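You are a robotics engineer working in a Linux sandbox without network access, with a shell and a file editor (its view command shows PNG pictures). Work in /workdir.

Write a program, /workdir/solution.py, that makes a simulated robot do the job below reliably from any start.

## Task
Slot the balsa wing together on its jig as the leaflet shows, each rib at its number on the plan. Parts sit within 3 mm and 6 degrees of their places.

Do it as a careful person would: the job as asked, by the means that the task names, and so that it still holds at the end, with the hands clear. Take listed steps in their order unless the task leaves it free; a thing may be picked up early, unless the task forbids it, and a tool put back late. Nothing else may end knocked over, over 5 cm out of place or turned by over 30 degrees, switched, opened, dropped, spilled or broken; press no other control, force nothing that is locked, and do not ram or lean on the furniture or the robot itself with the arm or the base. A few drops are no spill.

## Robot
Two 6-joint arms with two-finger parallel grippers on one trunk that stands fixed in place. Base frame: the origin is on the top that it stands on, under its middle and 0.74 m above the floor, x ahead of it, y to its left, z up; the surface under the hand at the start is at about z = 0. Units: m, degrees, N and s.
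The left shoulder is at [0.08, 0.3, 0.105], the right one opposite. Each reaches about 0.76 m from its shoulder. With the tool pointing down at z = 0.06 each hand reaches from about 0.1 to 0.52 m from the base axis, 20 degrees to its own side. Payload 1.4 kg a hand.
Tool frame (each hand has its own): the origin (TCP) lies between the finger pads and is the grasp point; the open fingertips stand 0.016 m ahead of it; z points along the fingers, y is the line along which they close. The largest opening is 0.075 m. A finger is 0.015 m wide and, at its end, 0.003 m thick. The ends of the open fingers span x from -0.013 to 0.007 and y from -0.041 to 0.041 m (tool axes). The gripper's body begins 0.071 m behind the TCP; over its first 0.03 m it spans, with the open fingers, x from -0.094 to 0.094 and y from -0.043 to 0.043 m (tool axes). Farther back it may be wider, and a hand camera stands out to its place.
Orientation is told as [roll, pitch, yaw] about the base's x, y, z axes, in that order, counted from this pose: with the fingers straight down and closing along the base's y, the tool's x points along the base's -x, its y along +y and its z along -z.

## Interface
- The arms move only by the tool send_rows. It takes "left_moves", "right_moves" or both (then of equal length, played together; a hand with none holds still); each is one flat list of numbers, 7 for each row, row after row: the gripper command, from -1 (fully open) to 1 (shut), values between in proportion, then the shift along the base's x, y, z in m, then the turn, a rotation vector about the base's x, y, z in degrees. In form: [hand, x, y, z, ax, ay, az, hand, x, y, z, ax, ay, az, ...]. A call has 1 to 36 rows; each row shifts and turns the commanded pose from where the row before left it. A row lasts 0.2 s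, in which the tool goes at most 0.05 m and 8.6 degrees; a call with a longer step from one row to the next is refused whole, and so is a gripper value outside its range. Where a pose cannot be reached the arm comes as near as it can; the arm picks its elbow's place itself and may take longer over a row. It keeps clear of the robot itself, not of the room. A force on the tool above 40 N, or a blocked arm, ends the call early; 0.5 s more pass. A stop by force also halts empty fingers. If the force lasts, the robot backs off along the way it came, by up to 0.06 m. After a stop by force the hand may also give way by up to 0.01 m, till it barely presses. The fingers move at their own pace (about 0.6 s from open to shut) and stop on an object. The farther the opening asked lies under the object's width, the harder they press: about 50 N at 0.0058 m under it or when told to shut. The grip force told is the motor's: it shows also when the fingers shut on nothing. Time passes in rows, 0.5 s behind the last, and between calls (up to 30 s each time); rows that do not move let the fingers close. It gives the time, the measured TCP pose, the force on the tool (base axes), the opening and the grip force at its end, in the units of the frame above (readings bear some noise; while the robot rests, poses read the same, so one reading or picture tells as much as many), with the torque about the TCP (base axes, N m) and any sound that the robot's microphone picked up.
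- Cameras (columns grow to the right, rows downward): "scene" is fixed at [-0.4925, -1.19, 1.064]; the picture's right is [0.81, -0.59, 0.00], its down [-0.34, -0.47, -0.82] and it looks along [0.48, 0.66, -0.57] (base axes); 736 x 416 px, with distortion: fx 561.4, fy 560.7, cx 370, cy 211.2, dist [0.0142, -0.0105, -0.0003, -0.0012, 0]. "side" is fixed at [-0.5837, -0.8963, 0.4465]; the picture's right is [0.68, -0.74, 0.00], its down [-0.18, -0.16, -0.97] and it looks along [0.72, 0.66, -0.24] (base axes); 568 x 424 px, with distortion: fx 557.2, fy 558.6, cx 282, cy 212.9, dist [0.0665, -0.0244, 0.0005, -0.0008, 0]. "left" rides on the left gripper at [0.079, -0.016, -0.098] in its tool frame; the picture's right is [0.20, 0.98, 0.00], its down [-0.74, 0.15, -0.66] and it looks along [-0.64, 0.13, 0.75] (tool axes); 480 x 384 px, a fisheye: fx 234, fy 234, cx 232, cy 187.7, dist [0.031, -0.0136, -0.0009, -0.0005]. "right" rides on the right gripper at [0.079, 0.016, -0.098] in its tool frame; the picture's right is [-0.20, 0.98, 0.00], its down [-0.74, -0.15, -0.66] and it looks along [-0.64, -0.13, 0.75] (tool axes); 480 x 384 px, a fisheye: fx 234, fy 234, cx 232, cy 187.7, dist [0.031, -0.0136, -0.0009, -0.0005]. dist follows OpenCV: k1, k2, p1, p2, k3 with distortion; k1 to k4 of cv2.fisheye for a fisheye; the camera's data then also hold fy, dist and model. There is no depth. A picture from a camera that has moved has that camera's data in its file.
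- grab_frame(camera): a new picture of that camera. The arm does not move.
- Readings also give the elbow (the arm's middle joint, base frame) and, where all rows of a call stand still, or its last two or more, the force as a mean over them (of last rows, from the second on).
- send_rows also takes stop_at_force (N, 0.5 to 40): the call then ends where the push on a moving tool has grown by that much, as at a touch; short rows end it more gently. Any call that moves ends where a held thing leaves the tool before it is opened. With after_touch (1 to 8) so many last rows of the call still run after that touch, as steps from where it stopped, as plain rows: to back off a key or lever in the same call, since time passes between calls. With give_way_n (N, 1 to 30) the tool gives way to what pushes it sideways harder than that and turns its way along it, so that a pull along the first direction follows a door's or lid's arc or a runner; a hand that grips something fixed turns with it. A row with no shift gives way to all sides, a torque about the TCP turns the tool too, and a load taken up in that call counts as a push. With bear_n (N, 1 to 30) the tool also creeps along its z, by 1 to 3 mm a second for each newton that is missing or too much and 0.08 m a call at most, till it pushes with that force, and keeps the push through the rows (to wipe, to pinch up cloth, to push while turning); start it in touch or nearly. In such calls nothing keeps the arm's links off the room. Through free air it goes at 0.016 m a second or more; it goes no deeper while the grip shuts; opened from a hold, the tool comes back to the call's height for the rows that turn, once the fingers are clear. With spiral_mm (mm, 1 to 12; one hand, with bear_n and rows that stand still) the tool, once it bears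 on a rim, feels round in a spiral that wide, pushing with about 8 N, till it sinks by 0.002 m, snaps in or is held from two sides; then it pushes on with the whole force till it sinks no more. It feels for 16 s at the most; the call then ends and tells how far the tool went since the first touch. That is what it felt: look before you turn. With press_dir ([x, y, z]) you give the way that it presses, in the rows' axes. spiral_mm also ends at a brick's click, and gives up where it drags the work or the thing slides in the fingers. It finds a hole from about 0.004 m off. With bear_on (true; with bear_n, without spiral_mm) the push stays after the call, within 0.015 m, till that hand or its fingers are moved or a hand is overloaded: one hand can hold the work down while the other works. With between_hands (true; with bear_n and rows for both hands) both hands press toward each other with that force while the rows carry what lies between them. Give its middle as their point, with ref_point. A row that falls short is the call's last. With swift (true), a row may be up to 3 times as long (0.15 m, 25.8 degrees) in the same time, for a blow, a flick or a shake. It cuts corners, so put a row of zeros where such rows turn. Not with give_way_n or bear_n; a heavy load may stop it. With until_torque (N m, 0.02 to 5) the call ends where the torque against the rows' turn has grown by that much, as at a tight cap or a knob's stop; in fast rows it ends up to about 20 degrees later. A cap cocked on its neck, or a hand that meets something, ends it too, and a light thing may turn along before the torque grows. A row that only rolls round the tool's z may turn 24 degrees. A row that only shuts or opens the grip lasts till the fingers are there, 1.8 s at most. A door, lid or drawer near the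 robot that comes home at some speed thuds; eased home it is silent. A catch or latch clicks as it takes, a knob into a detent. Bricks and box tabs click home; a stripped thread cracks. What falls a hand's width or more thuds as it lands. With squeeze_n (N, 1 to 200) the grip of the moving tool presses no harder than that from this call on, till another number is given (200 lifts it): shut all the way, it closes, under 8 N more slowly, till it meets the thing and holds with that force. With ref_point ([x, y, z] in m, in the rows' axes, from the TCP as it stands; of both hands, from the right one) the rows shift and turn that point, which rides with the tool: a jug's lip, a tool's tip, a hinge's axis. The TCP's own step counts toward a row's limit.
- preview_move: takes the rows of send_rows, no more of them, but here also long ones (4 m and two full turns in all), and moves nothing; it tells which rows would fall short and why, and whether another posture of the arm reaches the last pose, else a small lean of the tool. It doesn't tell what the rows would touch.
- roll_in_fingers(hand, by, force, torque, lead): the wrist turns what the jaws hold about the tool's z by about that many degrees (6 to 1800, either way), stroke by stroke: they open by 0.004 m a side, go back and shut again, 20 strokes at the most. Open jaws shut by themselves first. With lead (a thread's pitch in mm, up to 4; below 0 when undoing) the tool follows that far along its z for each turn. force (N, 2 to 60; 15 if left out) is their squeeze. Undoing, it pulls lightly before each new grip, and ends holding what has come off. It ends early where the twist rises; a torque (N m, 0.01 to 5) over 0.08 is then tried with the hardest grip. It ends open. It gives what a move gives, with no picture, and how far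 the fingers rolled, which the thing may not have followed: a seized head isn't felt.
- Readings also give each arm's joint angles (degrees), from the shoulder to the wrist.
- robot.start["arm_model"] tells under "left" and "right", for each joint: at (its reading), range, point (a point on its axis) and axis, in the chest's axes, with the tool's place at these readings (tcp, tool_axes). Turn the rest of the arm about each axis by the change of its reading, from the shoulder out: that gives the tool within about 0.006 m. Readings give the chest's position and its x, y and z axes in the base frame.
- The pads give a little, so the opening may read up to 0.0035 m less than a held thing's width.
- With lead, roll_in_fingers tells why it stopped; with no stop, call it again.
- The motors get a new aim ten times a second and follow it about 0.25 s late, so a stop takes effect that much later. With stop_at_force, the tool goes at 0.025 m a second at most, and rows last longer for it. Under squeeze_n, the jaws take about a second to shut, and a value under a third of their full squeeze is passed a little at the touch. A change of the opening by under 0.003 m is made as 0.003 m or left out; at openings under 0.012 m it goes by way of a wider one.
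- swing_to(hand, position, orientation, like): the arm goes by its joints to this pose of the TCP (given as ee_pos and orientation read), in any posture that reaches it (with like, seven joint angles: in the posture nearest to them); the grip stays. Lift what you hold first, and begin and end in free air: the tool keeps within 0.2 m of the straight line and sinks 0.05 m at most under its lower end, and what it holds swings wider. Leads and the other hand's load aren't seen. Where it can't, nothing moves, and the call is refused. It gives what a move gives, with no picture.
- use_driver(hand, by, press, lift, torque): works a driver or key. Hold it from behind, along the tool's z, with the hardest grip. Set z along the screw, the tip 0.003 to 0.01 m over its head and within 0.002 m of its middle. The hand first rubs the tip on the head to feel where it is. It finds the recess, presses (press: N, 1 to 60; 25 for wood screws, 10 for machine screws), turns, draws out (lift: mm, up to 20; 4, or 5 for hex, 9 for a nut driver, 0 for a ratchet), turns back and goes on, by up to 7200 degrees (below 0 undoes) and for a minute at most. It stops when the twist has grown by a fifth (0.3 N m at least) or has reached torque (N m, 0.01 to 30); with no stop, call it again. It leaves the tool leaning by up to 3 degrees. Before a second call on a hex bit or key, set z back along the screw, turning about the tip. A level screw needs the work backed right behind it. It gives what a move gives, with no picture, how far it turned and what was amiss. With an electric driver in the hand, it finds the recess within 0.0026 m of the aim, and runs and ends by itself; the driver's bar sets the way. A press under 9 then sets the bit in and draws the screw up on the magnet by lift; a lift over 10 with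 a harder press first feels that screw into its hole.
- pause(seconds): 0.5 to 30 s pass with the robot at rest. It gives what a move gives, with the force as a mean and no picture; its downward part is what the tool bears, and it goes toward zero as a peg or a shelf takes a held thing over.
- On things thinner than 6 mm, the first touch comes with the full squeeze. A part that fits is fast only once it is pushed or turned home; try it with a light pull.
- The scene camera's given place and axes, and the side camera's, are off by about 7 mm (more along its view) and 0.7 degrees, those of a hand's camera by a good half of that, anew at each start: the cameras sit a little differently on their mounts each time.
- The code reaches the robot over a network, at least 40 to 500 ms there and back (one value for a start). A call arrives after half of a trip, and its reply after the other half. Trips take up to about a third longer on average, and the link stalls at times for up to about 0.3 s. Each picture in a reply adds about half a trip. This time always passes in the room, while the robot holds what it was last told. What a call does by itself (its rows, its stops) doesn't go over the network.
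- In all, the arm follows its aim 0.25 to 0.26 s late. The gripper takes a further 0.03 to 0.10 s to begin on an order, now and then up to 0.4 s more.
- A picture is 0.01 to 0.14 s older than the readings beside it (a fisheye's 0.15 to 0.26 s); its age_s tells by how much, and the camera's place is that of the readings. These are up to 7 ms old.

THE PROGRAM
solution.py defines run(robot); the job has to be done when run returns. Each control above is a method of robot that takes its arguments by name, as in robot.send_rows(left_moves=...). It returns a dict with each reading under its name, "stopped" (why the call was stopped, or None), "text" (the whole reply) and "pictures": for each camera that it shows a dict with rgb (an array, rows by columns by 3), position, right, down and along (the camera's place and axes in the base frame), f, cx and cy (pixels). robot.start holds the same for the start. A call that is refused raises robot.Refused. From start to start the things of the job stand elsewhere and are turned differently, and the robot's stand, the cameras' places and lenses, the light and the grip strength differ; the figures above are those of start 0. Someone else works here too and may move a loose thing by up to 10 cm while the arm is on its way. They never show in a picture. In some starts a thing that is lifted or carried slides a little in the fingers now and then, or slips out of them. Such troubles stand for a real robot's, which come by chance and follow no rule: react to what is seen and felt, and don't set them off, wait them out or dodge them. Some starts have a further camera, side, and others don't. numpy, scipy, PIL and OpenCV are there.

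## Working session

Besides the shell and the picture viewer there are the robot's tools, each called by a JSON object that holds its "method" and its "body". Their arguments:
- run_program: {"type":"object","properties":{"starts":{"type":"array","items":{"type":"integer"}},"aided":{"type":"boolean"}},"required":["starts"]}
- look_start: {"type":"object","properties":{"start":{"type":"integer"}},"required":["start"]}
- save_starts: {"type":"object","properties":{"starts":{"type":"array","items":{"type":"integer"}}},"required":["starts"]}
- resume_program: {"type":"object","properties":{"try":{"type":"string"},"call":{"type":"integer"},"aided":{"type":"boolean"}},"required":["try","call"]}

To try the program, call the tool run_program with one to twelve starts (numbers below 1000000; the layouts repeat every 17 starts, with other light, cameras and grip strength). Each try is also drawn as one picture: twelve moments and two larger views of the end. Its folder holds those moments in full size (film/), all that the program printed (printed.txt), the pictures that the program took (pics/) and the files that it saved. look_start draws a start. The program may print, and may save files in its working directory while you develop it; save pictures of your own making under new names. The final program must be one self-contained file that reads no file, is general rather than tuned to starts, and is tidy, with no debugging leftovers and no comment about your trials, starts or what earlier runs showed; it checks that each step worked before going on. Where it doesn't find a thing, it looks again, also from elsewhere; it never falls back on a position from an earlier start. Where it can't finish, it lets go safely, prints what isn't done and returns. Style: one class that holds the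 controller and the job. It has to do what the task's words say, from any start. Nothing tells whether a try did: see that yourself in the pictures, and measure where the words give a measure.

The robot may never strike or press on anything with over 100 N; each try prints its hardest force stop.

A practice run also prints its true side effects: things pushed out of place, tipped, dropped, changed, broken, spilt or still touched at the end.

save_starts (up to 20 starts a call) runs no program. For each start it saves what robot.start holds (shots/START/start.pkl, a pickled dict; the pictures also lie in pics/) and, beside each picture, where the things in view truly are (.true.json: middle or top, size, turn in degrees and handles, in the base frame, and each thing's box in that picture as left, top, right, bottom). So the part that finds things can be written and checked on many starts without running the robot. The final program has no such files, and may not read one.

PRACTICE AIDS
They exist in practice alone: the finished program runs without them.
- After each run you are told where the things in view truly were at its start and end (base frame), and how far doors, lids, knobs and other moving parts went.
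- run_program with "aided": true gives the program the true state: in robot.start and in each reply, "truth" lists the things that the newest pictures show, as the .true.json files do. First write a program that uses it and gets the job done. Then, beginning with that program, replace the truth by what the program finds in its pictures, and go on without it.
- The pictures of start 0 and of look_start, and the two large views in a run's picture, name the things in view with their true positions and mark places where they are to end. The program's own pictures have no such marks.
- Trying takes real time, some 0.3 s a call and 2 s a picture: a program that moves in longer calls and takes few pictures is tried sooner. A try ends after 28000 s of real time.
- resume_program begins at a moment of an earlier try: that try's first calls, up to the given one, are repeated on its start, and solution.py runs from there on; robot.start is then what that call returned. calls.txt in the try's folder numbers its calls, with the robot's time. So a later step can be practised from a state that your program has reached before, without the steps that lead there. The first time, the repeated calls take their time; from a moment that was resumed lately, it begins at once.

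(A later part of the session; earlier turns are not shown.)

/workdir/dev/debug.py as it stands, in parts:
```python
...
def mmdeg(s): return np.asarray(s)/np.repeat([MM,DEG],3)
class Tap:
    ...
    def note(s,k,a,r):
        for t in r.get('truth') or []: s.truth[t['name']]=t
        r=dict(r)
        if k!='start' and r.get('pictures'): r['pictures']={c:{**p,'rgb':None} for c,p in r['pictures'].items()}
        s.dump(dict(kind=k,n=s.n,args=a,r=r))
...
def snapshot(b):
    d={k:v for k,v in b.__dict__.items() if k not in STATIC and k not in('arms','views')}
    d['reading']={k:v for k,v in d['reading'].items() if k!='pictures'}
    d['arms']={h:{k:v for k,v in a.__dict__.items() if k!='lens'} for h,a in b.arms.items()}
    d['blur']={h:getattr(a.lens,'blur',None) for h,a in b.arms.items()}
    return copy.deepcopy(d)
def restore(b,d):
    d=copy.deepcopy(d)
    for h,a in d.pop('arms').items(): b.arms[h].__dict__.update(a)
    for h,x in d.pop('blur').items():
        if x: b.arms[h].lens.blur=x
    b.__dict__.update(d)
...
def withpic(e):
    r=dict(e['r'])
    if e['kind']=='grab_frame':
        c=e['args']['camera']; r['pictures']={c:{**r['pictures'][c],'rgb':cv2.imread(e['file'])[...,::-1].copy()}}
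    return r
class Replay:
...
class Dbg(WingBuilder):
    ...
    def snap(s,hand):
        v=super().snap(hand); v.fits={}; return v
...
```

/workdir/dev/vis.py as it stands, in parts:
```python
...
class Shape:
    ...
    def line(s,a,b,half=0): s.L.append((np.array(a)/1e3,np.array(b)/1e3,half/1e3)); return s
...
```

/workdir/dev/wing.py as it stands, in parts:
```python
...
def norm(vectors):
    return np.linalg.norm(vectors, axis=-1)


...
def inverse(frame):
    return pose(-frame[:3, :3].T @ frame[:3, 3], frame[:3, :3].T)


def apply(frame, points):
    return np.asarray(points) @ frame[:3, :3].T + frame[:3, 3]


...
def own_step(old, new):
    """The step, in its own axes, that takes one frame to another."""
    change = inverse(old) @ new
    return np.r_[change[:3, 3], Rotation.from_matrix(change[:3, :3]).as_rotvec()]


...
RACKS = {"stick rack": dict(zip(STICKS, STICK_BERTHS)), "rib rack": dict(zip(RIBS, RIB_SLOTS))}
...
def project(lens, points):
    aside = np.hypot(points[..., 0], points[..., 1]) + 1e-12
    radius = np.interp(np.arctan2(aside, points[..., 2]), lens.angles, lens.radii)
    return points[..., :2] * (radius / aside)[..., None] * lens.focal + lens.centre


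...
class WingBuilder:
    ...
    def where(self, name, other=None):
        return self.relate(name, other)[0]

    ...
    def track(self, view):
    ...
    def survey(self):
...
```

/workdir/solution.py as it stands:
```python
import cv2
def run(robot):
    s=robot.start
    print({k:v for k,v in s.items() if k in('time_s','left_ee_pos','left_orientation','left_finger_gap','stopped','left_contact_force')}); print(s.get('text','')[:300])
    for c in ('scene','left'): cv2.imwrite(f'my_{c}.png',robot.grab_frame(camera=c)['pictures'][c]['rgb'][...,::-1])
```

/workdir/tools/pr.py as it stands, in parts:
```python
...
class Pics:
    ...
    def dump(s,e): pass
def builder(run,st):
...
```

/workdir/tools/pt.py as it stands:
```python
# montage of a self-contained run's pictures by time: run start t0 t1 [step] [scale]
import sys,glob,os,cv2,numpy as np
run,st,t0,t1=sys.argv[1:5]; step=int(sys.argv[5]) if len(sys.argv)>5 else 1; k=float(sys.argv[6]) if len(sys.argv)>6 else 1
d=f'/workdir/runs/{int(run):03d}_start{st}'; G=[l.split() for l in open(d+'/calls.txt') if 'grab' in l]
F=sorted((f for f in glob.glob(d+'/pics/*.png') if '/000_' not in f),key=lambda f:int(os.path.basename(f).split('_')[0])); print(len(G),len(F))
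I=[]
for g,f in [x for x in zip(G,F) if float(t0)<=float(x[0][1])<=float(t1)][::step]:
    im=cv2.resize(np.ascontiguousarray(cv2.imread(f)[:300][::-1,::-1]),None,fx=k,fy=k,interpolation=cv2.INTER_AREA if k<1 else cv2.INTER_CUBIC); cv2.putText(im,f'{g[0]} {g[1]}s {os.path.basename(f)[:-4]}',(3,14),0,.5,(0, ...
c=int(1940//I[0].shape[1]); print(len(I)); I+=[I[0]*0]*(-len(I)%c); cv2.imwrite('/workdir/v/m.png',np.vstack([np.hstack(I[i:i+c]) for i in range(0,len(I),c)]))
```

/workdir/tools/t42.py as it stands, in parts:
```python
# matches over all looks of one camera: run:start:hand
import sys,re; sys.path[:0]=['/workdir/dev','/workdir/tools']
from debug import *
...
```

{"method": "resume_program", "body": {"try": "033_start611", "call": 94, "aided": true}}

```text
start 611: the program ran to its end; ended at 264 s after 2 calls; force stops 0; side effects: wing rear spar is still touched; picture: runs/034_start611/film.png
truly, at the start (base frame, m): number one rib middle [0.388, -0.229, 0.018], turned 180.0 degrees; number two rib middle [0.289, -0.226, 0.018], turned -180.0 degrees; number three rib middle [0.454, -0.224, 0.018], turned 180.0 degrees; number four rib middle [0.223, -0.222, 0.018], turned -180.0 degrees; number five rib middle [0.355, -0.22, 0.018], turned -180.0 degrees; number six rib middle [0.487, -0.217, 0.018], turned -180.0 degrees; number seven rib middle [0.256, -0.215, 0.018], turned -180.0 degrees; number eight rib middle [0.421, -0.213, 0.018], turned -180.0 degrees; number nine rib middle [0.322, -0.211, 0.018], turned -180.0 degrees; main spar middle [0.244, 0.065, 0.019], turned -131.0 degrees; rear spar middle [0.384, 0.341, 0.018], turned 1.0 degrees; trailing edge strip middle [0.38, 0.472, 0.016], turned 6.0 degrees; leading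 edge dowel middle [0.383, 0.386, 0.016], turned 0.0 degrees; top spar middle [0.383, 0.42, 0.016], turned 0.0 degrees; wing tip block middle [0.428, -0.057, 0.008], turned 179.0 degrees; black gear middle [0.343, -0.41, 0.019], turned -90.0 degrees
truly, at the end (base frame, m): number one rib middle [0.388, -0.229, 0.018], turned 180.0 degrees; number two rib middle [0.289, -0.226, 0.018], turned -180.0 degrees; number three rib middle [0.454, -0.224, 0.018], turned 180.0 degrees; number four rib middle [0.223, -0.222, 0.018], turned -180.0 degrees; number five rib middle [0.355, -0.22, 0.018], turned -180.0 degrees; number six rib middle [0.487, -0.217, 0.018], turned -180.0 degrees; number seven rib middle [0.256, -0.215, 0.018], turned -180.0 degrees; number eight rib middle [0.421, -0.213, 0.018], turned -180.0 degrees; number nine rib middle [0.322, -0.211, 0.018], turned -180.0 degrees; main spar middle [0.271, 0.087, 0.019], turned -90.0 degrees; rear spar middle [0.385, 0.341, 0.058], turned 1.0 degrees; trailing edge strip middle [0.38, 0.472, 0.016], turned 6.0 degrees; leading edge dowel middle [0.383, 0.386, 0.016], turned 0.0 degrees; top spar middle [0.383, 0.42, 0.016], turned 0.0 degrees; wing tip block middle [0.428, -0.057, 0.008], turned 179.0 degrees; ball bearing middle [0.233, -0.41, 0.017], turned -90.0 degrees
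{'stopped': None, 'time_s': 263.4, 'left_ee_pos': [0.3991, 0.3404, 0.0703], 'left_orientation': [2.9, 2.2, 5.9], 'left_contact_force': [-0.2, 0.3, -1.8], 'left_finger_gap': 0.0032}
time_s: 263.4
left_ee_pos: [0.3991, 0.3404, 0.0703]
left_orientation: [2.9, 2.2, 5.9]
left_contact_force: [-0.2, 0.3, -1.8]
left_ft_torque: [-0.02, -0.04, 0.0]
left_finger_gap: 0.0032
left_finger_force: 22.1
left_joint angles: [-5.4, 28.0, 0.0, 82.4, 71.8, 92.9, 0.5]
left_elbow: [0.2029, 0.314, 0.33
```

{"method": "resume_program", "body": {"try": "033_start611", "call": 95, "aided": true}}

```text
start 611: the program ran to its end; ended at 269 s after 2 calls; force stops 0; side effects: none; picture: runs/035_start611/film.png
truly, at the start (base frame, m): number one rib middle [0.388, -0.229, 0.018], turned 180.0 degrees; number two rib middle [0.289, -0.226, 0.018], turned -180.0 degrees; number three rib middle [0.454, -0.224, 0.018], turned 180.0 degrees; number four rib middle [0.223, -0.222, 0.018], turned -180.0 degrees; number five rib middle [0.355, -0.22, 0.018], turned -180.0 degrees; number six rib middle [0.487, -0.217, 0.018], turned -180.0 degrees; number seven rib middle [0.256, -0.215, 0.018], turned -180.0 degrees; number eight rib middle [0.421, -0.213, 0.018], turned -180.0 degrees; number nine rib middle [0.322, -0.211, 0.018], turned -180.0 degrees; main spar middle [0.244, 0.065, 0.019], turned -131.0 degrees; rear spar middle [0.384, 0.341, 0.018], turned 1.0 degrees; trailing edge strip middle [0.38, 0.472, 0.016], turned 6.0 degrees; leading edge dowel middle [0.383, 0.386, 0.016], turned 0.0 degrees; top spar middle [0.383, 0.42, 0.016], turned 0.0 degrees; wing tip block middle [0.428, -0.057, 0.008], turned 179.0 degrees; black gear middle [0.343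, -0.41, 0.019], turned -90.0 degrees
truly, at the end (base frame, m): number one rib middle [0.388, -0.229, 0.018], turned 180.0 degrees; number two rib middle [0.289, -0.226, 0.018], turned -180.0 degrees; number three rib middle [0.454, -0.224, 0.018], turned 180.0 degrees; number four rib middle [0.223, -0.222, 0.018], turned -180.0 degrees; number five rib middle [0.355, -0.22, 0.018], turned -180.0 degrees; number six rib middle [0.487, -0.217, 0.018], turned -180.0 degrees; number seven rib middle [0.256, -0.215, 0.018], turned -180.0 degrees; number eight rib middle [0.421, -0.213, 0.018], turned -180.0 degrees; number nine rib middle [0.322, -0.211, 0.018], turned -180.0 degrees; main spar middle [0.271, 0.087, 0.019], turned -90.0 degrees; rear spar middle [0.315, 0.151, 0.031], turned -69.0 degrees; trailing edge strip middle [0.38, 0.472, 0.016], turned 6.0 degrees; leading edge dowel middle [0.383, 0.386, 0.016], turned 0.0 degrees; top spar middle [0.383, 0.42, 0.016], turned 0.0 degrees; wing tip block middle [0.426, -0.058, 0.008], turned -178.0 degrees; ball bearing middle [0.233, -0.41, 0.017], turned -90.0 degrees
{'stopped': 'stopped in row 16 (left hand): the held thing left the tool; the commanded pose is now the measured one', 'time_s': 268.1, 'left_ee_pos': [0.3268, 0.102, 0.0766], 'left_orientation': [0.3, 2.7, -76.7], 'left_contact_force': [-0.9, 0.6, -0.2], 'left_finger_gap': 0.0}
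time_s: 268.1
left_ee_pos: [0.3268, 0.102, 0.0766]
left_orientation: [0.3, 2.7, -76.7]
left_contact_force: [-0.9, 0.6, -0.2]
left_ft_torque: [-0.02, -0.01, -0.01]
left_finger_gap: 0.0
left_finger_force: 32.1
left_joint angles: [41.9, 23.5, 0.0, 87.7, 70.8, 91.8, -34.9]
left_elbow: [0.1529, 0.216, 0.
```

{"method": "resume_program", "body": {"try": "033_start611", "call": 103, "aided": true}}

```text
start 611: the program ran to its end; ended at 283 s after 2 calls; force stops 0; side effects: none; picture: runs/036_start611/film.png
truly, at the start (base frame, m): number one rib middle [0.388, -0.229, 0.018], turned 180.0 degrees; number two rib middle [0.289, -0.226, 0.018], turned -180.0 degrees; number three rib middle [0.454, -0.224, 0.018], turned 180.0 degrees; number four rib middle [0.223, -0.222, 0.018], turned -180.0 degrees; number five rib middle [0.355, -0.22, 0.018], turned -180.0 degrees; number six rib middle [0.487, -0.217, 0.018], turned -180.0 degrees; number seven rib middle [0.256, -0.215, 0.018], turned -180.0 degrees; number eight rib middle [0.421, -0.213, 0.018], turned -180.0 degrees; number nine rib middle [0.322, -0.211, 0.018], turned -180.0 degrees; main spar middle [0.244, 0.065, 0.019], turned -131.0 degrees; rear spar middle [0.384, 0.341, 0.018], turned 1.0 degrees; trailing edge strip middle [0.38, 0.472, 0.016], turned 6.0 degrees; leading edge dowel middle [0.383, 0.386, 0.016], turned 0.0 degrees; top spar middle [0.383, 0.42, 0.016], turned 0.0 degrees; wing tip block middle [0.428, -0.057, 0.008], turned 179.0 degrees; black gear middle [0.343, -0.41, 0.019], turned -90.0 degrees
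truly, at the end (base frame, m): number one rib middle [0.388, -0.229, 0.018], turned 180.0 degrees; number two rib middle [0.289, -0.226, 0.018], turned -180.0 degrees; number three rib middle [0.454, -0.224, 0.018], turned 180.0 degrees; number four rib middle [0.223, -0.222, 0.018], turned -180.0 degrees; number five rib middle [0.355, -0.22, 0.018], turned -180.0 degrees; number six rib middle [0.487, -0.217, 0.018], turned -180.0 degrees; number seven rib middle [0.256, -0.215, 0.018], turned -180.0 degrees; number eight rib middle [0.421, -0.213, 0.018], turned -180.0 degrees; number nine rib middle [0.322, -0.211, 0.018], turned -180.0 degrees; main spar middle [0.271, 0.087, 0.019], turned -90.0 degrees; rear spar middle [0.315, 0.151, 0.031], turned -69.0 degrees; trailing edge strip middle [0.38, 0.472, 0.016], turned 6.0 degrees; leading edge dowel middle [0.383, 0.386, 0.016], turned 0.0 degrees; top spar middle [0.383, 0.42, 0.016], turned 0.0 degrees; wing tip block middle [0.426, -0.058, 0.008], turned -178.0 degrees; ball bearing middle [0.233, -0.41, 0.017], turned -90.0 degrees
{'stopped': None, 'time_s': 282.5, 'left_ee_pos': [0.3266, 0.1016, 0.1061], 'left_orientation': [0.3, 2.8, -76.7], 'left_contact_force': [-2.2, 1.9, -1.3], 'left_finger_gap': 0.014}
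time_s: 282.5
left_ee_pos: [0.3266, 0.1016, 0.1061]
left_orientation: [0.3, 2.8, -76.7]
left_contact_force: [-2.2, 1.9, -1.3]
left_mean force: [-1.9, 1.68, -1.18]
left_ft_torque: [0.01, -0.03, -0.01]
left_finger_gap: 0.014
left_finger_force: 0.1
left_joint angles: [41.9, 23.1, 0.0, 81.5, 77.5, 91.9,
```

```bash
cd /workdir && cp final_033.py solution.py && python - <<'E'
import cv2,numpy as np
R=[]
for r in (34,35,36):
    a=cv2.imread(f'runs/0{r}_start611/my_scene.png')[40:340,240:640]; a=cv2.resize(a,None,fx=1.6,fy=1.6,interpolation=cv2.INTER_CUBIC); b=cv2.imread(f'runs/0{r}_start611/my_left.png')[::-1,::-1]; b=cv2.resize(b,(640,512))
    R.append(np.vstack([a,b]))
cv2.imwrite('v/m.png',np.hstack(R))
E
```

```text
(no output)
```

View /workdir/v/m.png

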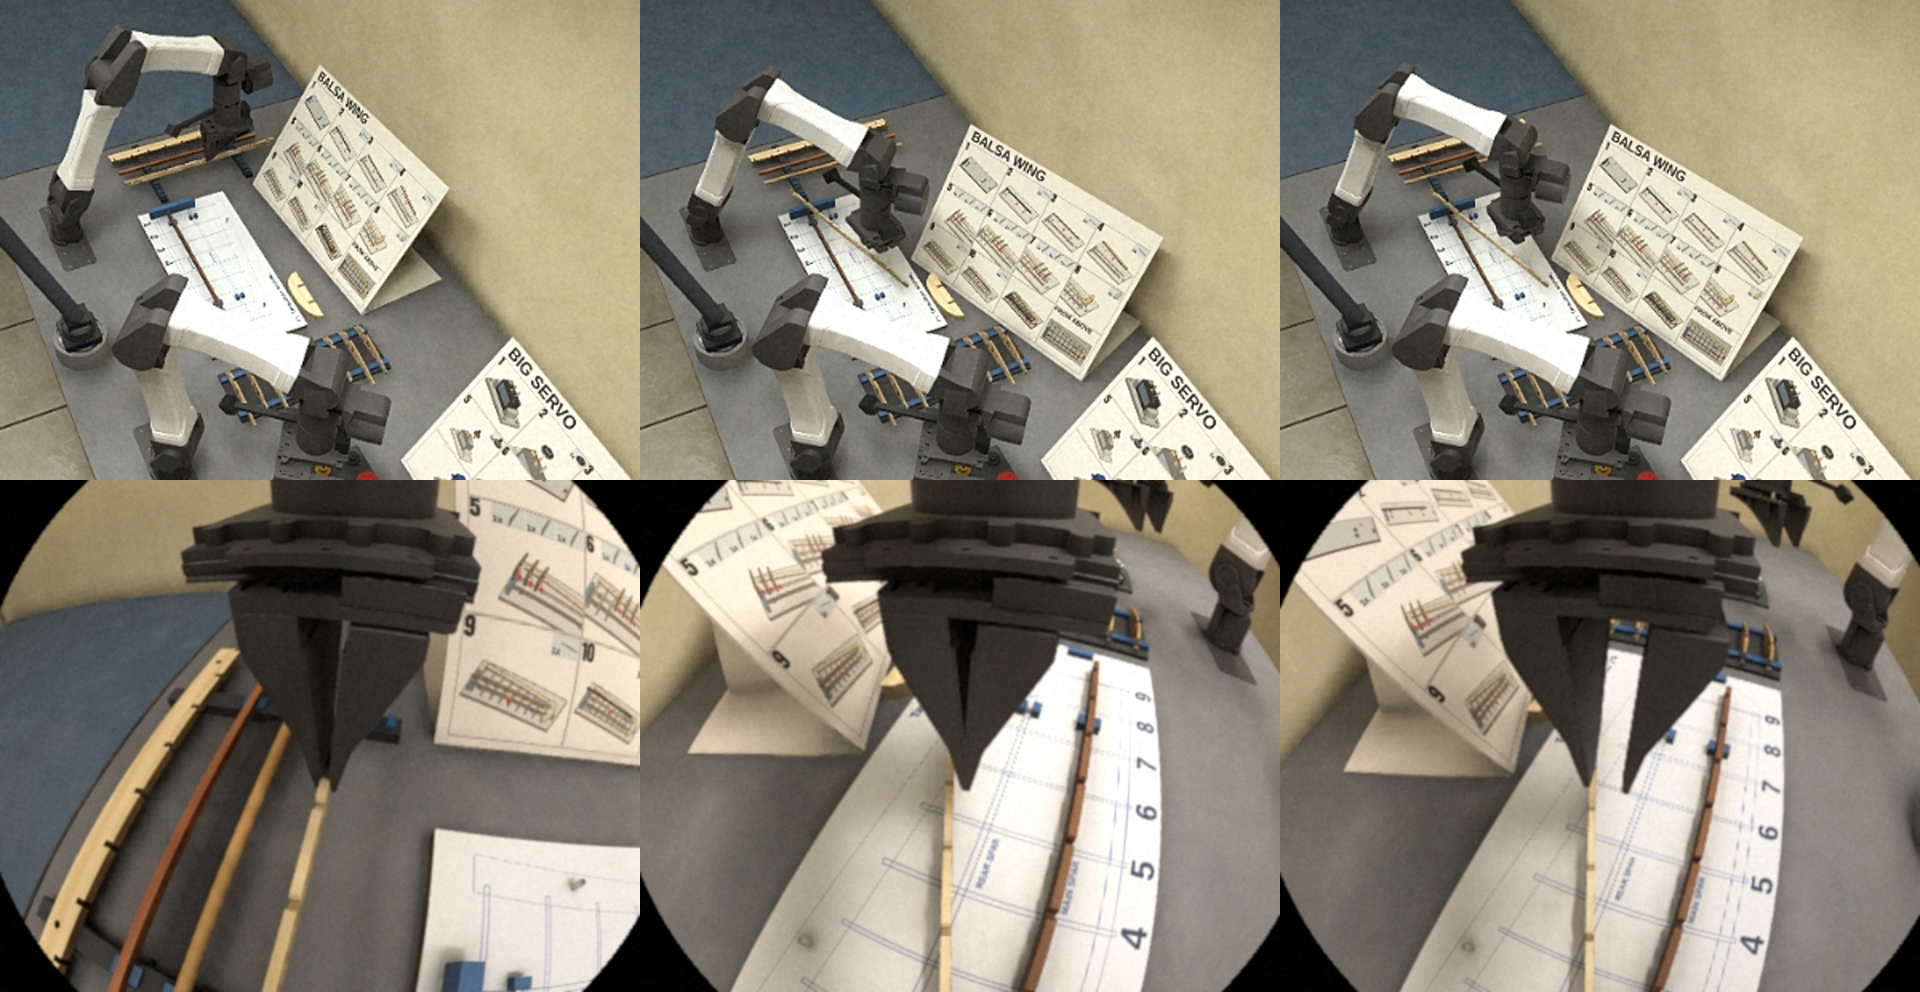

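```bash
cd /workdir && cat > tools/t43.py <<'E'
# top view at z=0 of the far side, from the first looks of logged runs
import sys; sys.path[:0]=['/workdir/dev','/workdir/tools']
from debug import *
class Q(Dbg):
    def say(s,*a): pass
out=[]
for a in sys.argv[1:]:
    run,st=a.split(':'); R=Replay(int(run),st); b=Q(R); best=None
    for n in sorted(R.snaps):
        if n+1 not in R.calls or n>200: continue
        restore(b,R.snaps[n]); h=R.calls[n+1]['args']['camera']; c=b.where(h+' camera')
        if n<8: continue
        s=norm(c[:3,3]-[0.42,0.38,0.2])
        if best is None or s<best[0]: best=(s,n,h)
    _,n,h=best; restore(b,R.snaps[n]); R.n=n; v=b.track(b.snap(h)); rgb=withpic(R.calls[n+1])['pictures'][h]['rgb']
    J=b.where('jig'); g=np.stack(np.meshgrid(np.arange(0.30,0.10,-0.0005),np.arange(0.30,0.10,-0.0005)),-1)[...,::-1]
    P=apply(J,np.dstack([g,0*g[...,0]])); px=project(v.lens,apply(inverse(v.camera),P)).astype(np.float32)
    im=cv2.remap(rgb,px,None,cv2.INTER_CUBIC)[...,::-1].copy()
    for t in range(0,400,40): cv2.line(im,(t,0),(t,399),(0,255,0),1) if t%80==40 else 0; cv2.line(im,(0,t),(399,t),(0,255,0),1) if t%80==40 else 0; cv2.putText(im,str(300-t//2),(0,t+4),0,.35,(0,0,255)); cv2.putText(im,str(300-t//2),(t-10,396),0,.35,(0,0,255))
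    cv2.putText(im,f'{st} L{int(st)%17} jx{J[0,3]*1e3:.0f}',(200,14),0,.5,(0,0,255),2); out.append(im)
out+=[out[0]*0]*(-len(out)%5); cv2.imwrite('/workdir/v/m.png',np.vstack([np.hstack(out[i:i+5]) for i in range(0,len(out),5)]))
E
python - <<'E' > /tmp/args
import glob,re
L={}
for f in sorted(glob.glob('runs/02[0-2]_*/log.pkl')+glob.glob('runs/03[12]_*/log.pkl')):
    r,s=map(int,re.findall(r'\d+',f)); L[s%17]=f'{r}:{s}'
print(*[L[k] for k in sorted(L)])
E
cat /tmp/args; python tools/t43.py $(cat /tmp/args)
```

```text
32:102 31:324 32:121 22:207 32:361 31:311 31:312 32:500 32:501 32:502 32:503 32:504 32:505 32:353 22:201 22:202 32:118
```

View /workdir/v/m.png

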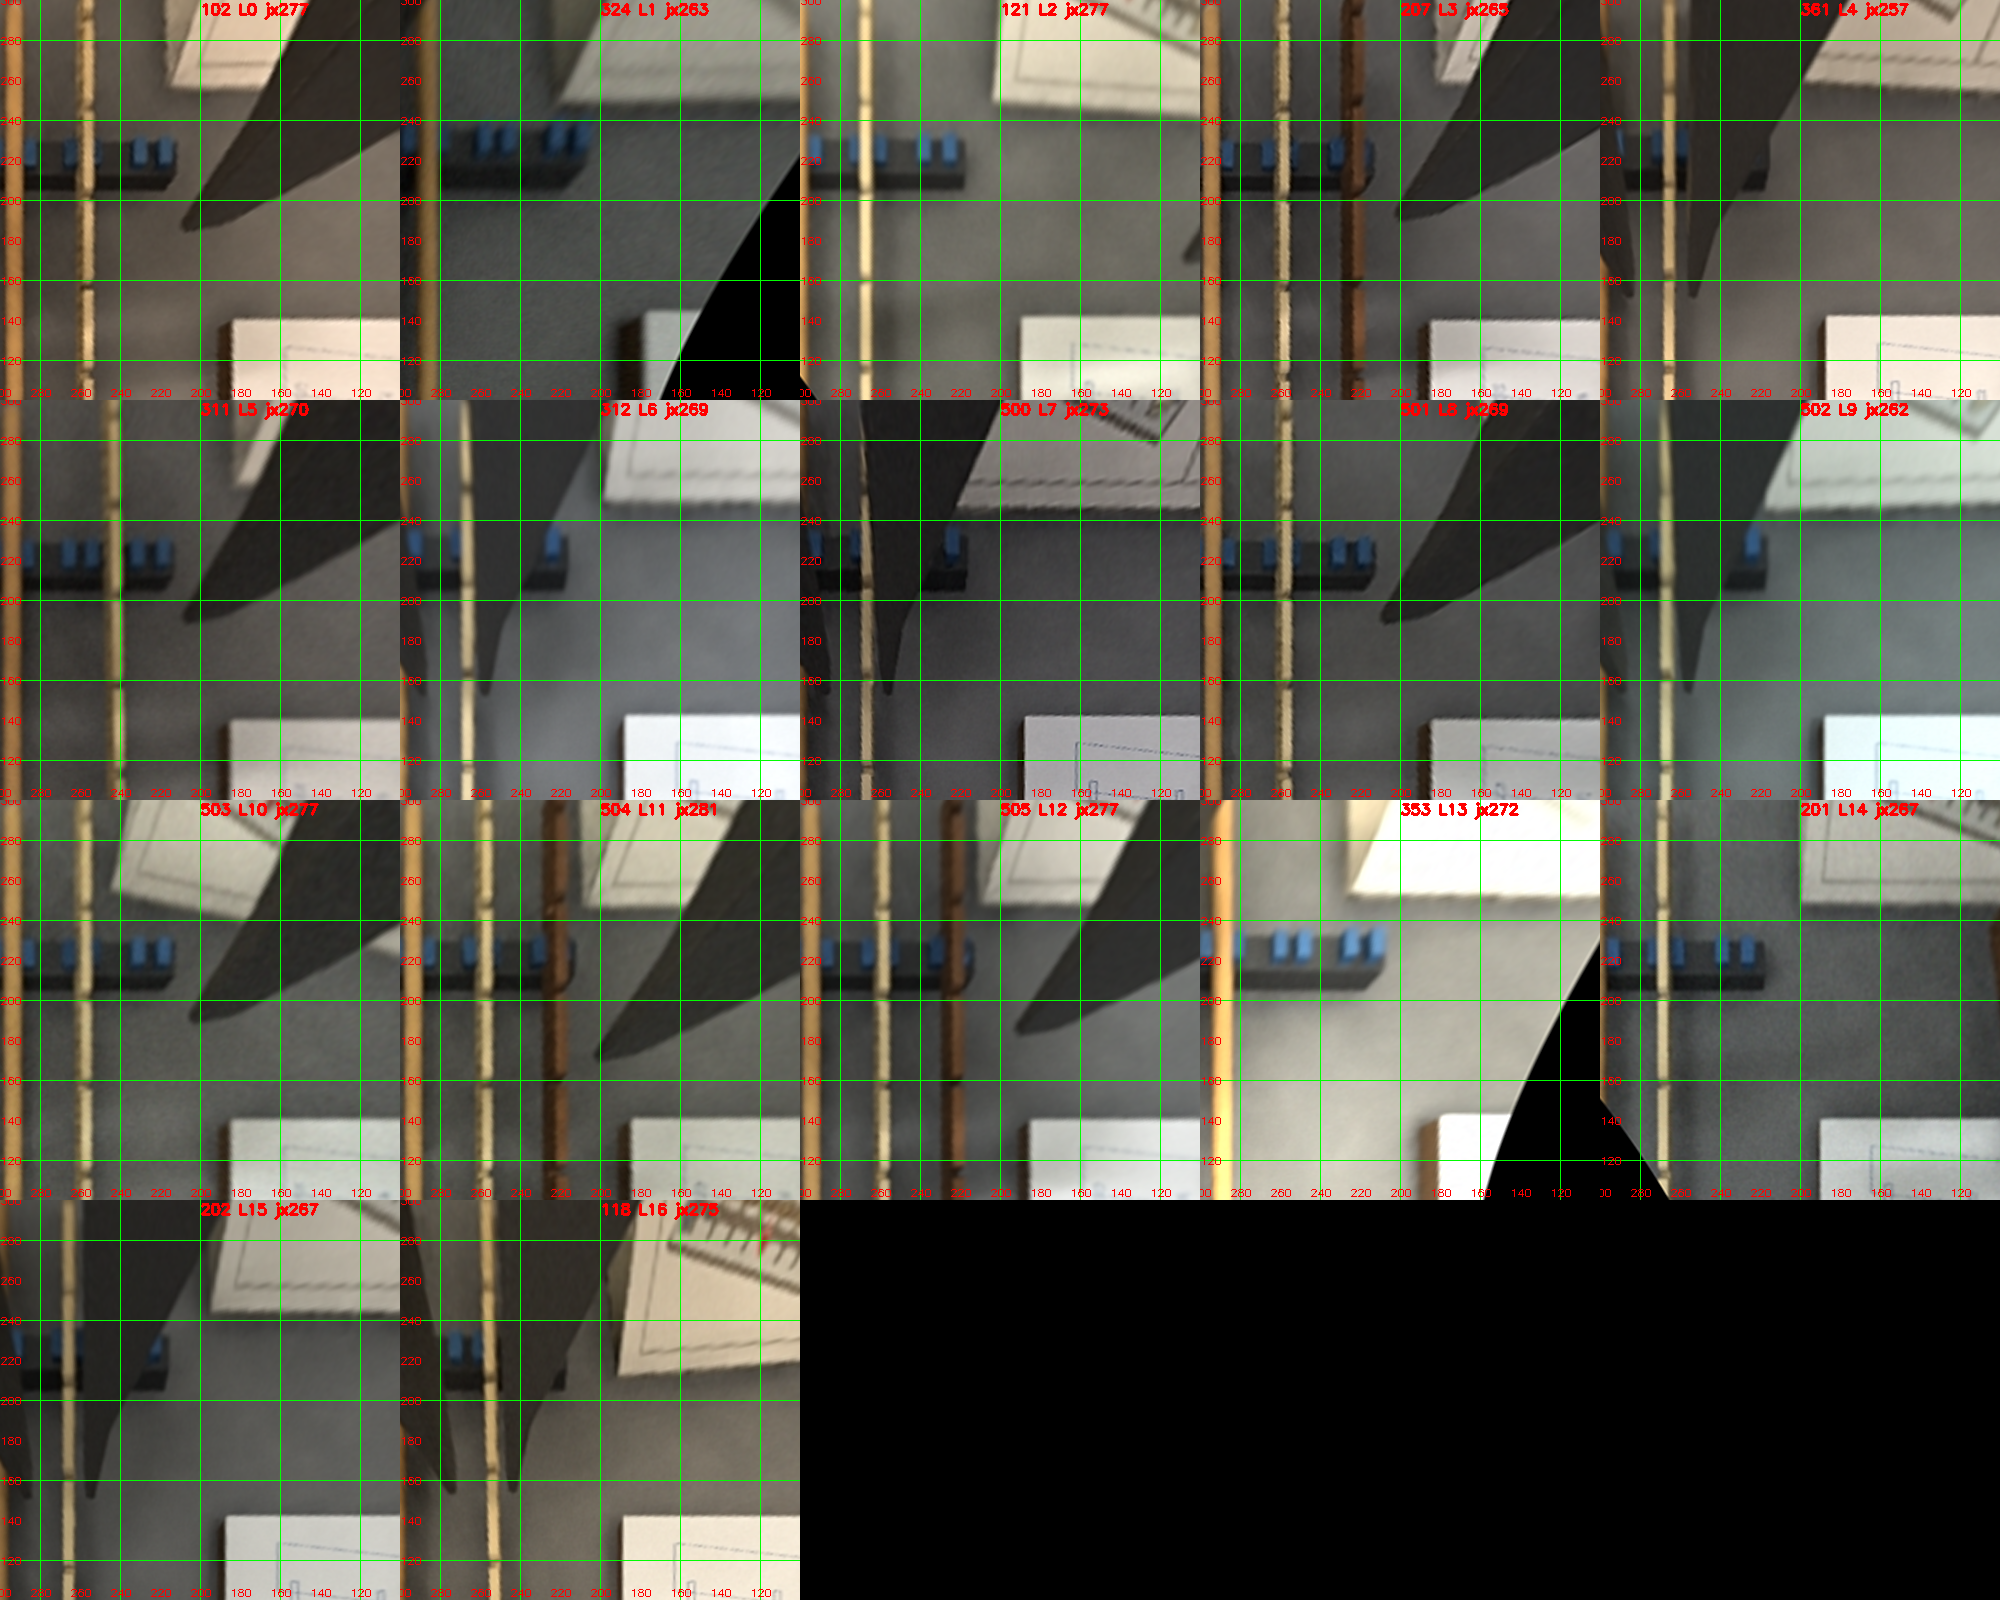

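```bash
cd /workdir && python - <<'E'
import sys,re; sys.path[:0]=['/workdir/dev','/workdir/tools']
from debug import *
rows=[]
for f in sorted(glob.glob('runs/03[12]_*/log.pkl')):
    r,s=map(int,re.findall(r'\d+',f)); R=Replay(r,str(s)); d=R.snaps[max(R.snaps)]; T=d['things']; J=T['jig'].frame; sh=0.1*(J[1,3]>0.04)
    p=np.array([0.044,0.25,0.05]); true=p+[0.271,-0.0105+sh,0]
    rows.append(np.r_[(apply(J,p)-true)[:2],(apply(inverse(T['left foot'].frame)@J,p)-true)[:2],(apply(inverse(T['right foot'].frame)@J,p)-true)[:2]]*1e3)
rows=np.array(rows); print(rows.std(0),abs(rows).max(0))
E
grep -n "NEAR_LIMIT\|MEETING\|self.aside(" src/d_builder.py; python tools/pt.py 33 608 180 520 1 0.8
```

```text
15:NEAR_LIMIT = 0.15
17:MEETING = shift(0.3, 0, 0.14)
309:        return shift(max(back, NEAR_LIMIT + radius - middle[0])) @ tool
325:            self.move(hand, self.raised(hand, self.where(hand)), self.aside(hand, 0.24, 0.42, 0.13, 30))
378:            self.travel(hand, self.where(f"{hand} foot") @ self.aside(hand, *place))
403:            self.travel(hand, self.aside(hand, x, y, 0.12))
416:            self.travel(hand, self.where("jig") @ self.aside(hand, *place))
578:            if stance[:2].min() > 0.2 and points[:, 0].min() > NEAR_LIMIT:
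706:            meeting = MEETING @ turn(yaw=yaw + 90 * part.along) @ spin(part.along, side.roll / 2) @ shift(*-part.shape.middle)
160 160
22Traceback (most recent call last):
  File "<stdin>", line 5, in <module>
KeyError: 'jig'
```

View /workdir/v/m.png

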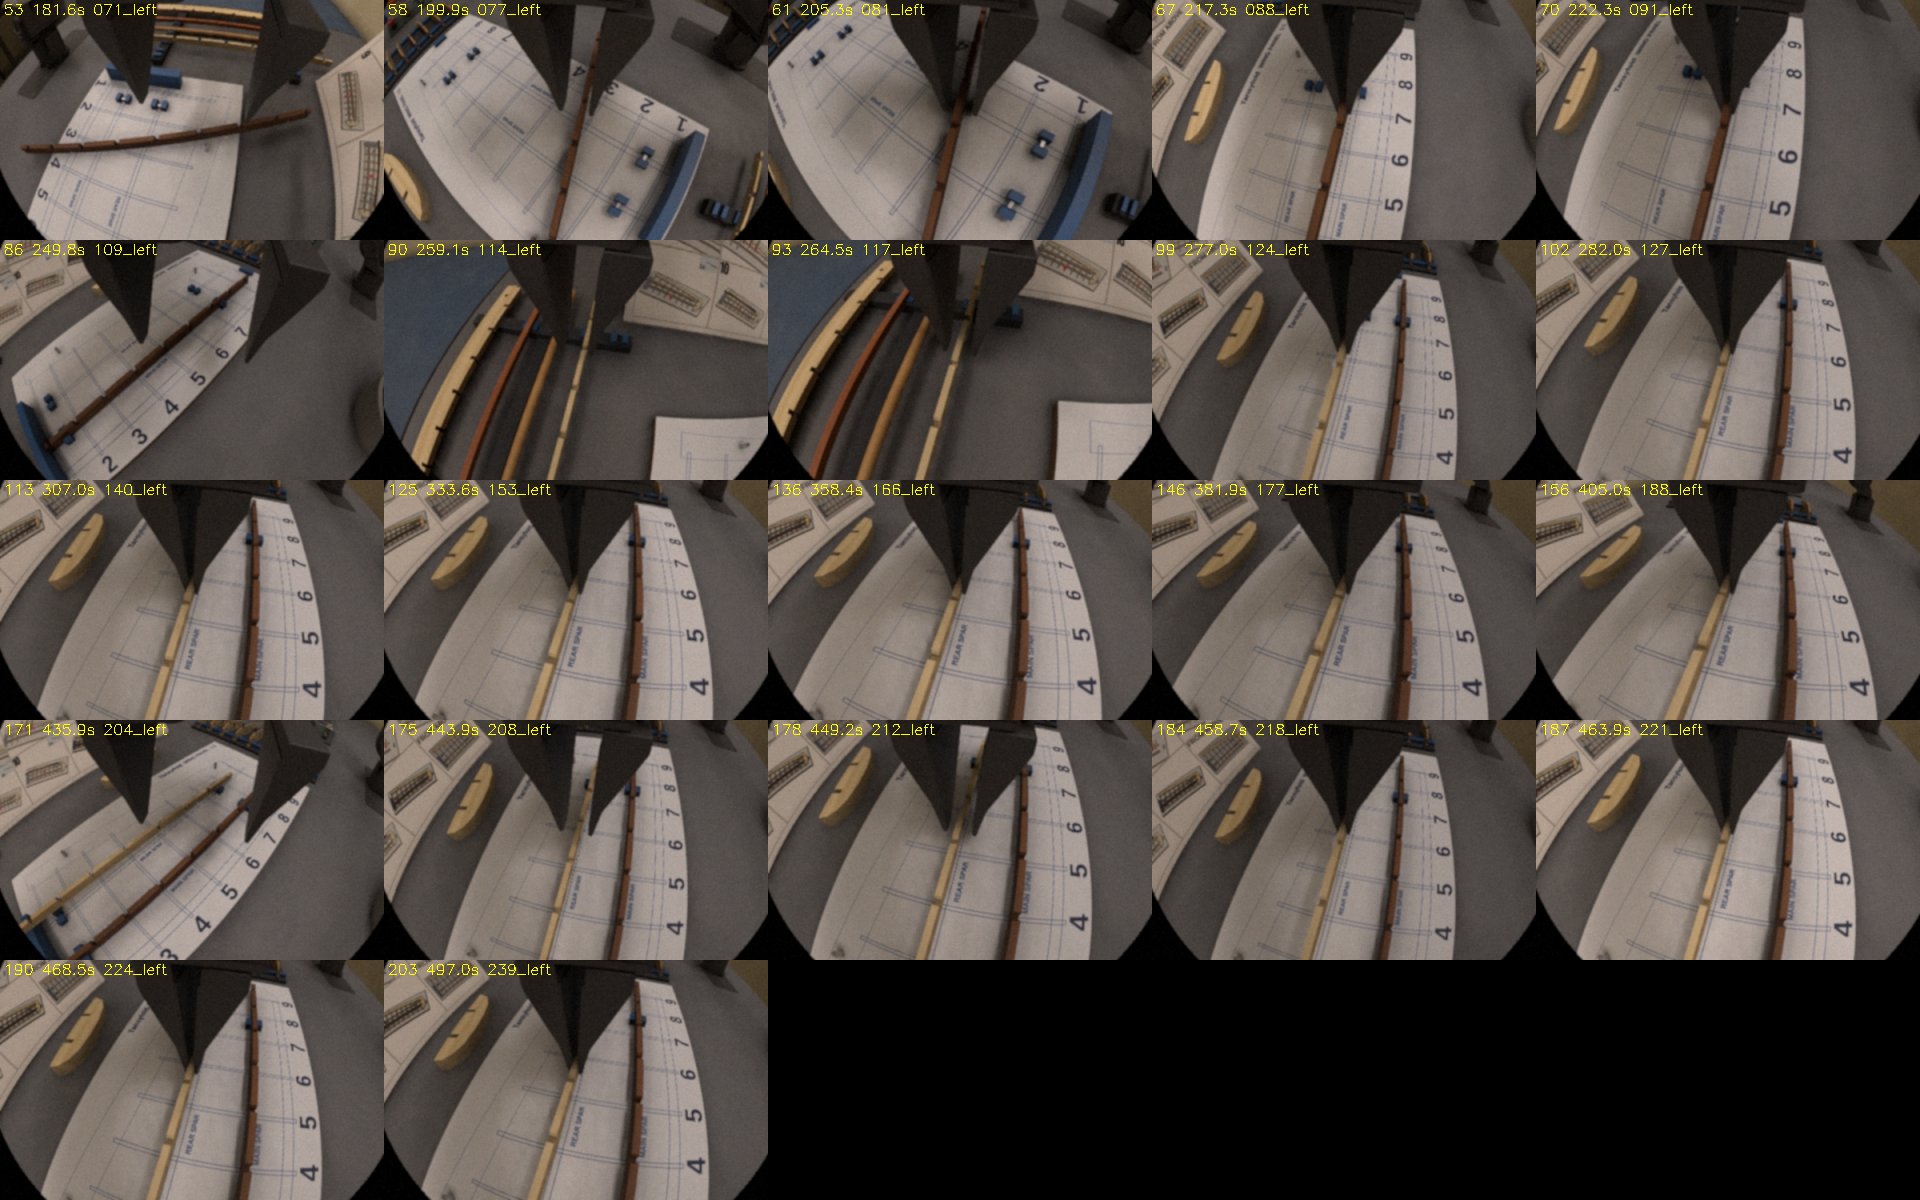

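{"method": "save_starts", "body": {"starts": [608,611]}}

```text
shots/608: start.pkl, pics/000_scene.true.json, pics/000_right.true.json, pics/000_left.true.json, pics/000_side.true.json
shots/611: start.pkl, pics/000_scene.true.json, pics/000_right.true.json, pics/000_left.true.json, pics/000_side.true.json
```

```bash
cd /workdir && python - <<'E'
import sys,re; sys.path[:0]=['/workdir/dev','/workdir/tools']
from debug import *
rows=[]
for f in sorted(glob.glob('runs/03[12]_*/log.pkl')):
    r,s=map(int,re.findall(r'\d+',f)); R=Replay(r,str(s)); d=R.snaps[max(R.snaps)]; T=d['things']
    if 'jig' not in T: continue
    J=T['jig'].frame; sh=0.1*(J[1,3]>0.04)
    p=np.array([0.044,0.25,0.05]); true=p+[0.271,-0.0105+sh,0]
    rows.append(np.r_[(apply(J,p)-true)[:2],(apply(inverse(T['left foot'].frame)@J,p)-true)[:2],(apply(inverse(T['right foot'].frame)@J,p)-true)[:2]]*1e3)
rows=np.array(rows); print(rows.std(0),abs(rows).max(0))
E
cat > /tmp/r608.py <<'E'
import sys; sys.path[:0]=['/workdir/dev','/workdir/tools']
from pr import *
b,R=builder(33,int(sys.argv[1])); b.survey()
for n in ('jig','stick rack','rear spar','main spar'): print(n,b.where(n,'jig')[:3,3]*1e3,b.where(n)[:3,3]*1e3)
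print(mmdeg(own_step(RACKS['stick rack']['rear spar'],b.where('rear spar','stick rack'))))
print(b.where('left foot'))
pickle.dump((snapshot(b),R.n),open(f'/tmp/s{sys.argv[1]}.pkl','wb'))
E
python /tmp/r608.py 608 | cut -c1-200
```

```text
[13.38 13.44 13.27  5.05 12.45  6.74] [34.05 29.19 26.79 10.06 25.3  13.87]
[4] jig [(0.73, 363, array([268.,  65.,   5.])), (0.28, 362, array([343.,  25.,  13.])), (0.3, 352, array([268.,  25.,   9.]))]
[7]   look l ji:71/332 le:51/86
[9]   look l ji:72/332 le:69/81
[12]   look l ji:73/171 le:76/73
[14]   look l ji:77/377 le:68/78
[17]   look l ji:79/154 le:68/78
[20]   look l ji:62/292 le:77/80
[22]   look l ji:76/168 le:62/78
[26] jig [(0.74, 277, array([275.,  66.,   6.])), (0.29, 331, array([350.,  70.,   6.])), (0.33, 312, array([353.,  30.,   6.]))]
[29]   look r ji:65/350 ri:65/76
[31]   look r ji:74/296 ri:60/83
[34]   look r ji:77/142 ri:66/96
[37]   look r ji:79/285 ri:54/80
[39]   look r ji:73/242 ri:74/79
[42]   look r ji:85/84 ri:59/79
[44]   look r ji:87/15 ri:72/79
[44] rib rack [(0.42, 1039, array([ 353., -220.,   -0.])), (0.22, 999, array([ 353., -259.,   -1.])), (0.37, 1090, array([ 320., -220.,   -0.]))]
[47]   look r rira:57/305 ri:74/77 ji:71/151 ri1:45/123 ri2:39/131 ri3:59/117 ri4:33/111! ri5:54/98 ri6:26/79! ri7:19/52! ri8:14/36! ri9:26/51!
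[50]   look r rira:54/267 ri:64/79 ri1:47/59 ri2:45/73 ri3:58/101 ri4:31/119! ri5:60/119 ri6:31/107! ri7:31/90! ri8:19/65! ri9:14/44!
[52]   look r rira:48/299s3 ri:44/79 ri1:28/68! ri2:17/72! ri3:54/70 ri4:35/57! ri5:52/71 ri6:36/101s4! ri7:46/117 ri8:35/108! ri9:34/101!
[52] tails [5 2 7 0 4 8 1 6 3] [ 0.05  0.54 -0.47  0.53  0.26 -0.38  0.3   0.11  0.32]
[52]    shows rib 1 41 41 94 5 1437
[52]    shows rib 2 67 67 120 13 1974
[52]    shows rib 3 26 26 51 0 908
[52]    shows rib 4 57 57 120 4 1770
[52]    shows rib 5 54 54 97 3 1437
[52]    shows rib 6 40 40 55 0 623
[52]    shows rib 7 65 65 115 9 1711
[52]    shows rib 8 29 29 47 5 875
[52]    shows rib 9 55 55 96 5 1360
[52] absent []
[52] stick rack [(0.27, 515, array([375., 297.,   0.])), (0.26, 1028, array([415., 296.,   0.])), (0.21, 511, array([343., 295.,   1.]))]
[56]   look l stra:5/305! le:47/79 ji:72/184 masp:2/262! resp:50/259 tred:35/168! do:64/78 tosp:50/173
[59]   look l stra:6/245! le:44/75 ji:79/23 masp:3/189! resp:47/123 tred:36/233! do:62/77 tosp:53/219
[59]    shows main spar 1 1 266 3060 3335
[59]    shows main spar 3 3 192 1700 1737
[59]    shows rear spar 50 50 259 184 3097
[59]    shows rear spar 48 48 120 0 1776
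[59]    shows trailing edge 35 35 170 391 3135
[59]    shows trailing edge 37 37 230 298 4944
[59]    shows dowel 64 64 81 201 2876
[59]    shows dowel 65 65 75 0 2952
[59]    shows top spar 49 49 173 227 2270
[59]    shows top spar 53 53 219 166 3174
[59] absent ['main spar', 'trailing edge', 'top spar']
[59]    cand slide 0.0 1.9 -9.5
[59]    cand slide 0.0 1.9 -9.5
[59]    cand top spar 114.9 [376. 394.  12.] -90 0.57 377 32 5349 0.86
[59]    cand top spar 114.4 [382. 394.  12.] 90 0.57 378 32 5349 0.86
[59]    cand slide 0.0 1.9 -9.2
[59]    cand slide 0.0 1.9 -9.2
[59]    cand top spar 114.3 [382. 394.  12.] 90 0.57 378 32 5347 0.86
[59]    cand top spar 114.8 [376. 394.  12.] -90 0.57 378 32 5347 0.86
[59]    cand slide 0.0 1.5 -9.4
[59]    cand slide 0.0 1.5 -9.4
[59]    cand top spar 115.0 [382. 394.  12.] 90 0.57 377 32 5348 0.86
[59]    cand top spar 114.3 [376. 394.  12.] -90 0.57 379 32 5347 0.86
[59]    cand slide 0.0 1.9 -9.5
[59]    cand slide 0.0 1.9 -9.5
[59]    cand top spar 114.9 [376. 394.  12.] -90 0.57 378 32 5352 0.86
[59]    cand top spar 114.8 [382. 394.  12.] 90 0.57 378 32 5350 0.86
[59]    cand slide 0.0 1.4 -1.4
[59]    cand slide 0.0 1.4 -1.4
[59]    cand top spar 99.6 [379. 394.  12.] -90 0.55 352 26 5091 0.9
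[59]    cand top spar 99.4 [385. 394.  12.] 90 0.55 353 26 5092 0.9
[62]   look l stra:2/278! le:46/76 ji:76/42 resp:50/121 do:64/62 tosp:61/220
[62]    cand slide 0.0 4.0 -4.3
[62]    cand slide 0.0 4.0 -4.3
[62]    cand top spar 139.5 [381. 395.  12.] 89 0.6 424 41 6215 1.0
[62]    cand top spar 139.6 [375. 395.  12.] -91 0.6 424 41 6216 1.0
[62]    cand slide -1.0 2.8 -4.5
[62]    cand slide 1.0 2.8 -4.5
[62]    cand top spar 136.8 [382. 394.  12.] 89 0.59 422 41 6218 1.0
[62]    cand top spar 136.7 [376. 395.  12.] -91 0.59 422 41 6218 1.0
[62]    cand tip block 49.7 [452.  27.   0.] -81 0.64 127 1 3031 0.95
[62]    cand tip block -55.3 [461. -27.  -0.] 95 0.16 156 208 2981 0.95
[62]    cand tip block -329.5 [384. 460.   5.] -175 0.05 207 1440 5675 1.0
[62]    cand tip block -21.0 [458. 448.   2.] -3 0.15 82 64 2259 0.76
[62]    cand tip block -169.5 [336. 441.   5.] 2 0.14 183 744 6066 0.95
[65]   look r ji:73/172 le:52/78 tibl:67/117
[65]    cand tip block 76.5 [452.  28.  -0.] -81 0.68 178 1 5840 0.95
[65]    cand tip block 76.4 [452.  28.  -0.] -81 0.68 178 1 5842 0.95
[65]    cand slide 0.0 30.1 0.8
[65]    cand slide 0.0 4.3 0.3
[65]    cand trailing edge 65.1 [380. 446.  12.] 90 0.42 383 1 9414 0.76
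[65]    cand trailing edge 35.5 [375. 446.  13.] -90 0.36 345 4 9503 0.76
[65]    cand slide 0.0 4.2 -0.1
[65]    cand slide 5.0 14.5 1.1
[65]    cand trailing edge 36.4 [378. 447.  10.] -90 0.36 338 4 9332 0.81
[65]    cand trailing edge 65.0 [380. 447.  12.] 90 0.42 383 1 9425 0.76
[65]    cand slide -2.0 2.6 0.4
[65]    cand slide 3.0 15.1 0.2
[65]    cand trailing edge 36.3 [374. 447.  13.] -90 0.39 256 2 5673 0.76
[65]    cand trailing edge 58.5 [380. 446.  12.] 90 0.46 274 1 5624 0.76
[65]    cand slide 0.0 30.0 0.8
[65]    cand slide 0.0 4.3 0.4
[65]    cand trailing edge 65.5 [380. 447.  12.] 90 0.42 384 1 9415 0.76
[65]    cand trailing edge 35.8 [375. 446.  12.] -90 0.36 348 4 9501 0.76
[65]    cand slide 0.0 29.8 0.8
[65]    cand slide 0.0 4.3 0.4
[65]    cand trailing edge 65.4 [380. 446.  12.] 90 0.42 383 1 9410 0.76
[65]    cand trailing edge 35.6 [375. 446.  12.] -90 0.35 349 4 9504 0.76
[68]   look l stra:5/262s3! le:52/66 ji:61/31 resp:46/149 tred:42/272 do:38/92! tosp:50/158
[68]    cand slide 0.0 43.4 0.2
[68]    cand slide 1.0 7.2 -0.3
[68]    cand trailing edge 84.1 [380. 446.  13.] 90 0.42 490 1 12714 1.0
[68]    cand trailing edge 42.5 [374. 446.  13.] -90 0.35 450 2 12819 1.0
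[68]    cand slide 0.0 43.4 0.2
[68]    cand slide 1.0 7.2 -0.3
[68]    cand trailing edge 83.7 [380. 446.  13.] 90 0.42 490 1 12715 1.0
[68]    cand trailing edge 42.2 [374. 446.  13.] -90 0.34 450 2 12819 1.0
[68]    cand slide 0.0 40.5 -0.1
[68]    cand slide -7.0 27.0 0.1
[68]    cand main spar 127.6 [327. 161.  12.] -69 0.64 329 1 3525 1.0
[68]    cand main spar 109.8 [327. 162.  12.] 111 0.61 329 40 3580 0.95
[68]    cand slide -7.0 24.0 -0.9
[68]    cand slide 0.0 34.8 -1.8
[68]    cand main spar 112.7 [327. 162.  12.] 111 0.62 330 40 3589 0.95
[68]    cand main spar 128.5 [327. 162.  12.] -69 0.64 330 1 3532 1.0
[68]    cand slide -7.0 23.6 -1.7
[68]    cand slide 0.0 36.5 -2.6
[68]    cand main spar 113.4 [327. 162.  12.] 111 0.62 331 40 3592 0.95
[68]    cand main spar 128.8 [327. 162.  12.] -69 0.64 330 1 3542 1.0
[68]    cand slide 0.0 40.6 0.3
[68]    cand slide -7.0 26.4 0.3
[68]    cand main spar 129.2 [327. 161.  12.] -69 0.64 329 1 3529 1.0
[68]    cand main spar 111.9 [327. 162.  12.] 111 0.61 331 40 3587 0.95
[68]    cand slide 0.0 39.9 0.3
[68]    cand slide -7.0 26.7 -0.1
[68]    cand main spar 126.6 [327. 161.  12.] -69 0.64 328 1 3523 1.0
[68]    cand main spar 108.7 [327. 162.  12.] 111 0.61 328 40 3584 0.95
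[71]   look l stra:8/127! le:56/76 ji:63/193 masp:70/273 resp:38/122 do:60/21
[71]    cand slide 0.0 50.5 -14.5
[71]    cand slide -7.0 30.6 -15.0
[71]    cand main spar 195.3 [327. 162.  11.] -69 0.64 503 1 6117 1.0
[71]    cand main spar 156.2 [327. 161.  11.] 111 0.59 496 72 6166 0.95
[71]    cand slide 0.0 50.1 -13.9
[71]    cand slide -7.0 30.5 -14.7
[71]    cand main spar 192.2 [327. 162.  11.] -69 0.64 496 1 6121 1.0
[71]    cand main spar 155.8 [327. 161.  11.] 111 0.6 492 71 6162 0.95
jig [0. 0. 0.] [268.33  64.67   0.  ]
stick rack [146.41 231.68   0.07] [414.73 296.36   0.07]
rear spar [146.74 263.82  12.04] [415.06 328.5   12.04]
main spar [59.   96.87 11.46] [327.33 161.54  11.46]
[ 0.14 -0.3  -0.04  0.03 -0.68  0.02]
[[ 1.    0.04 -0.01  0.01]
 [-0.04  1.    0.   -0.02]
 [ 0.01  0.    1.   -0.  ]
 [ 0.    0.    0.    1.  ]]Traceback (most recent call last):
  File "/tmp/r608.py", line 7, in <module>
    pickle.dump((snapshot(b),R.n),open(f'/tmp/s{sys.argv[1]}.pkl','wb'))
    ~~~~~~~~~~~^^^^^^^^^^^^^^^^^^^^^^^^^^^^^^^^^^^^^^^^^^^^^^^^^^^^^^^^^
AttributeError: Can't get local object 'builder.<locals>.<lambda>'
```

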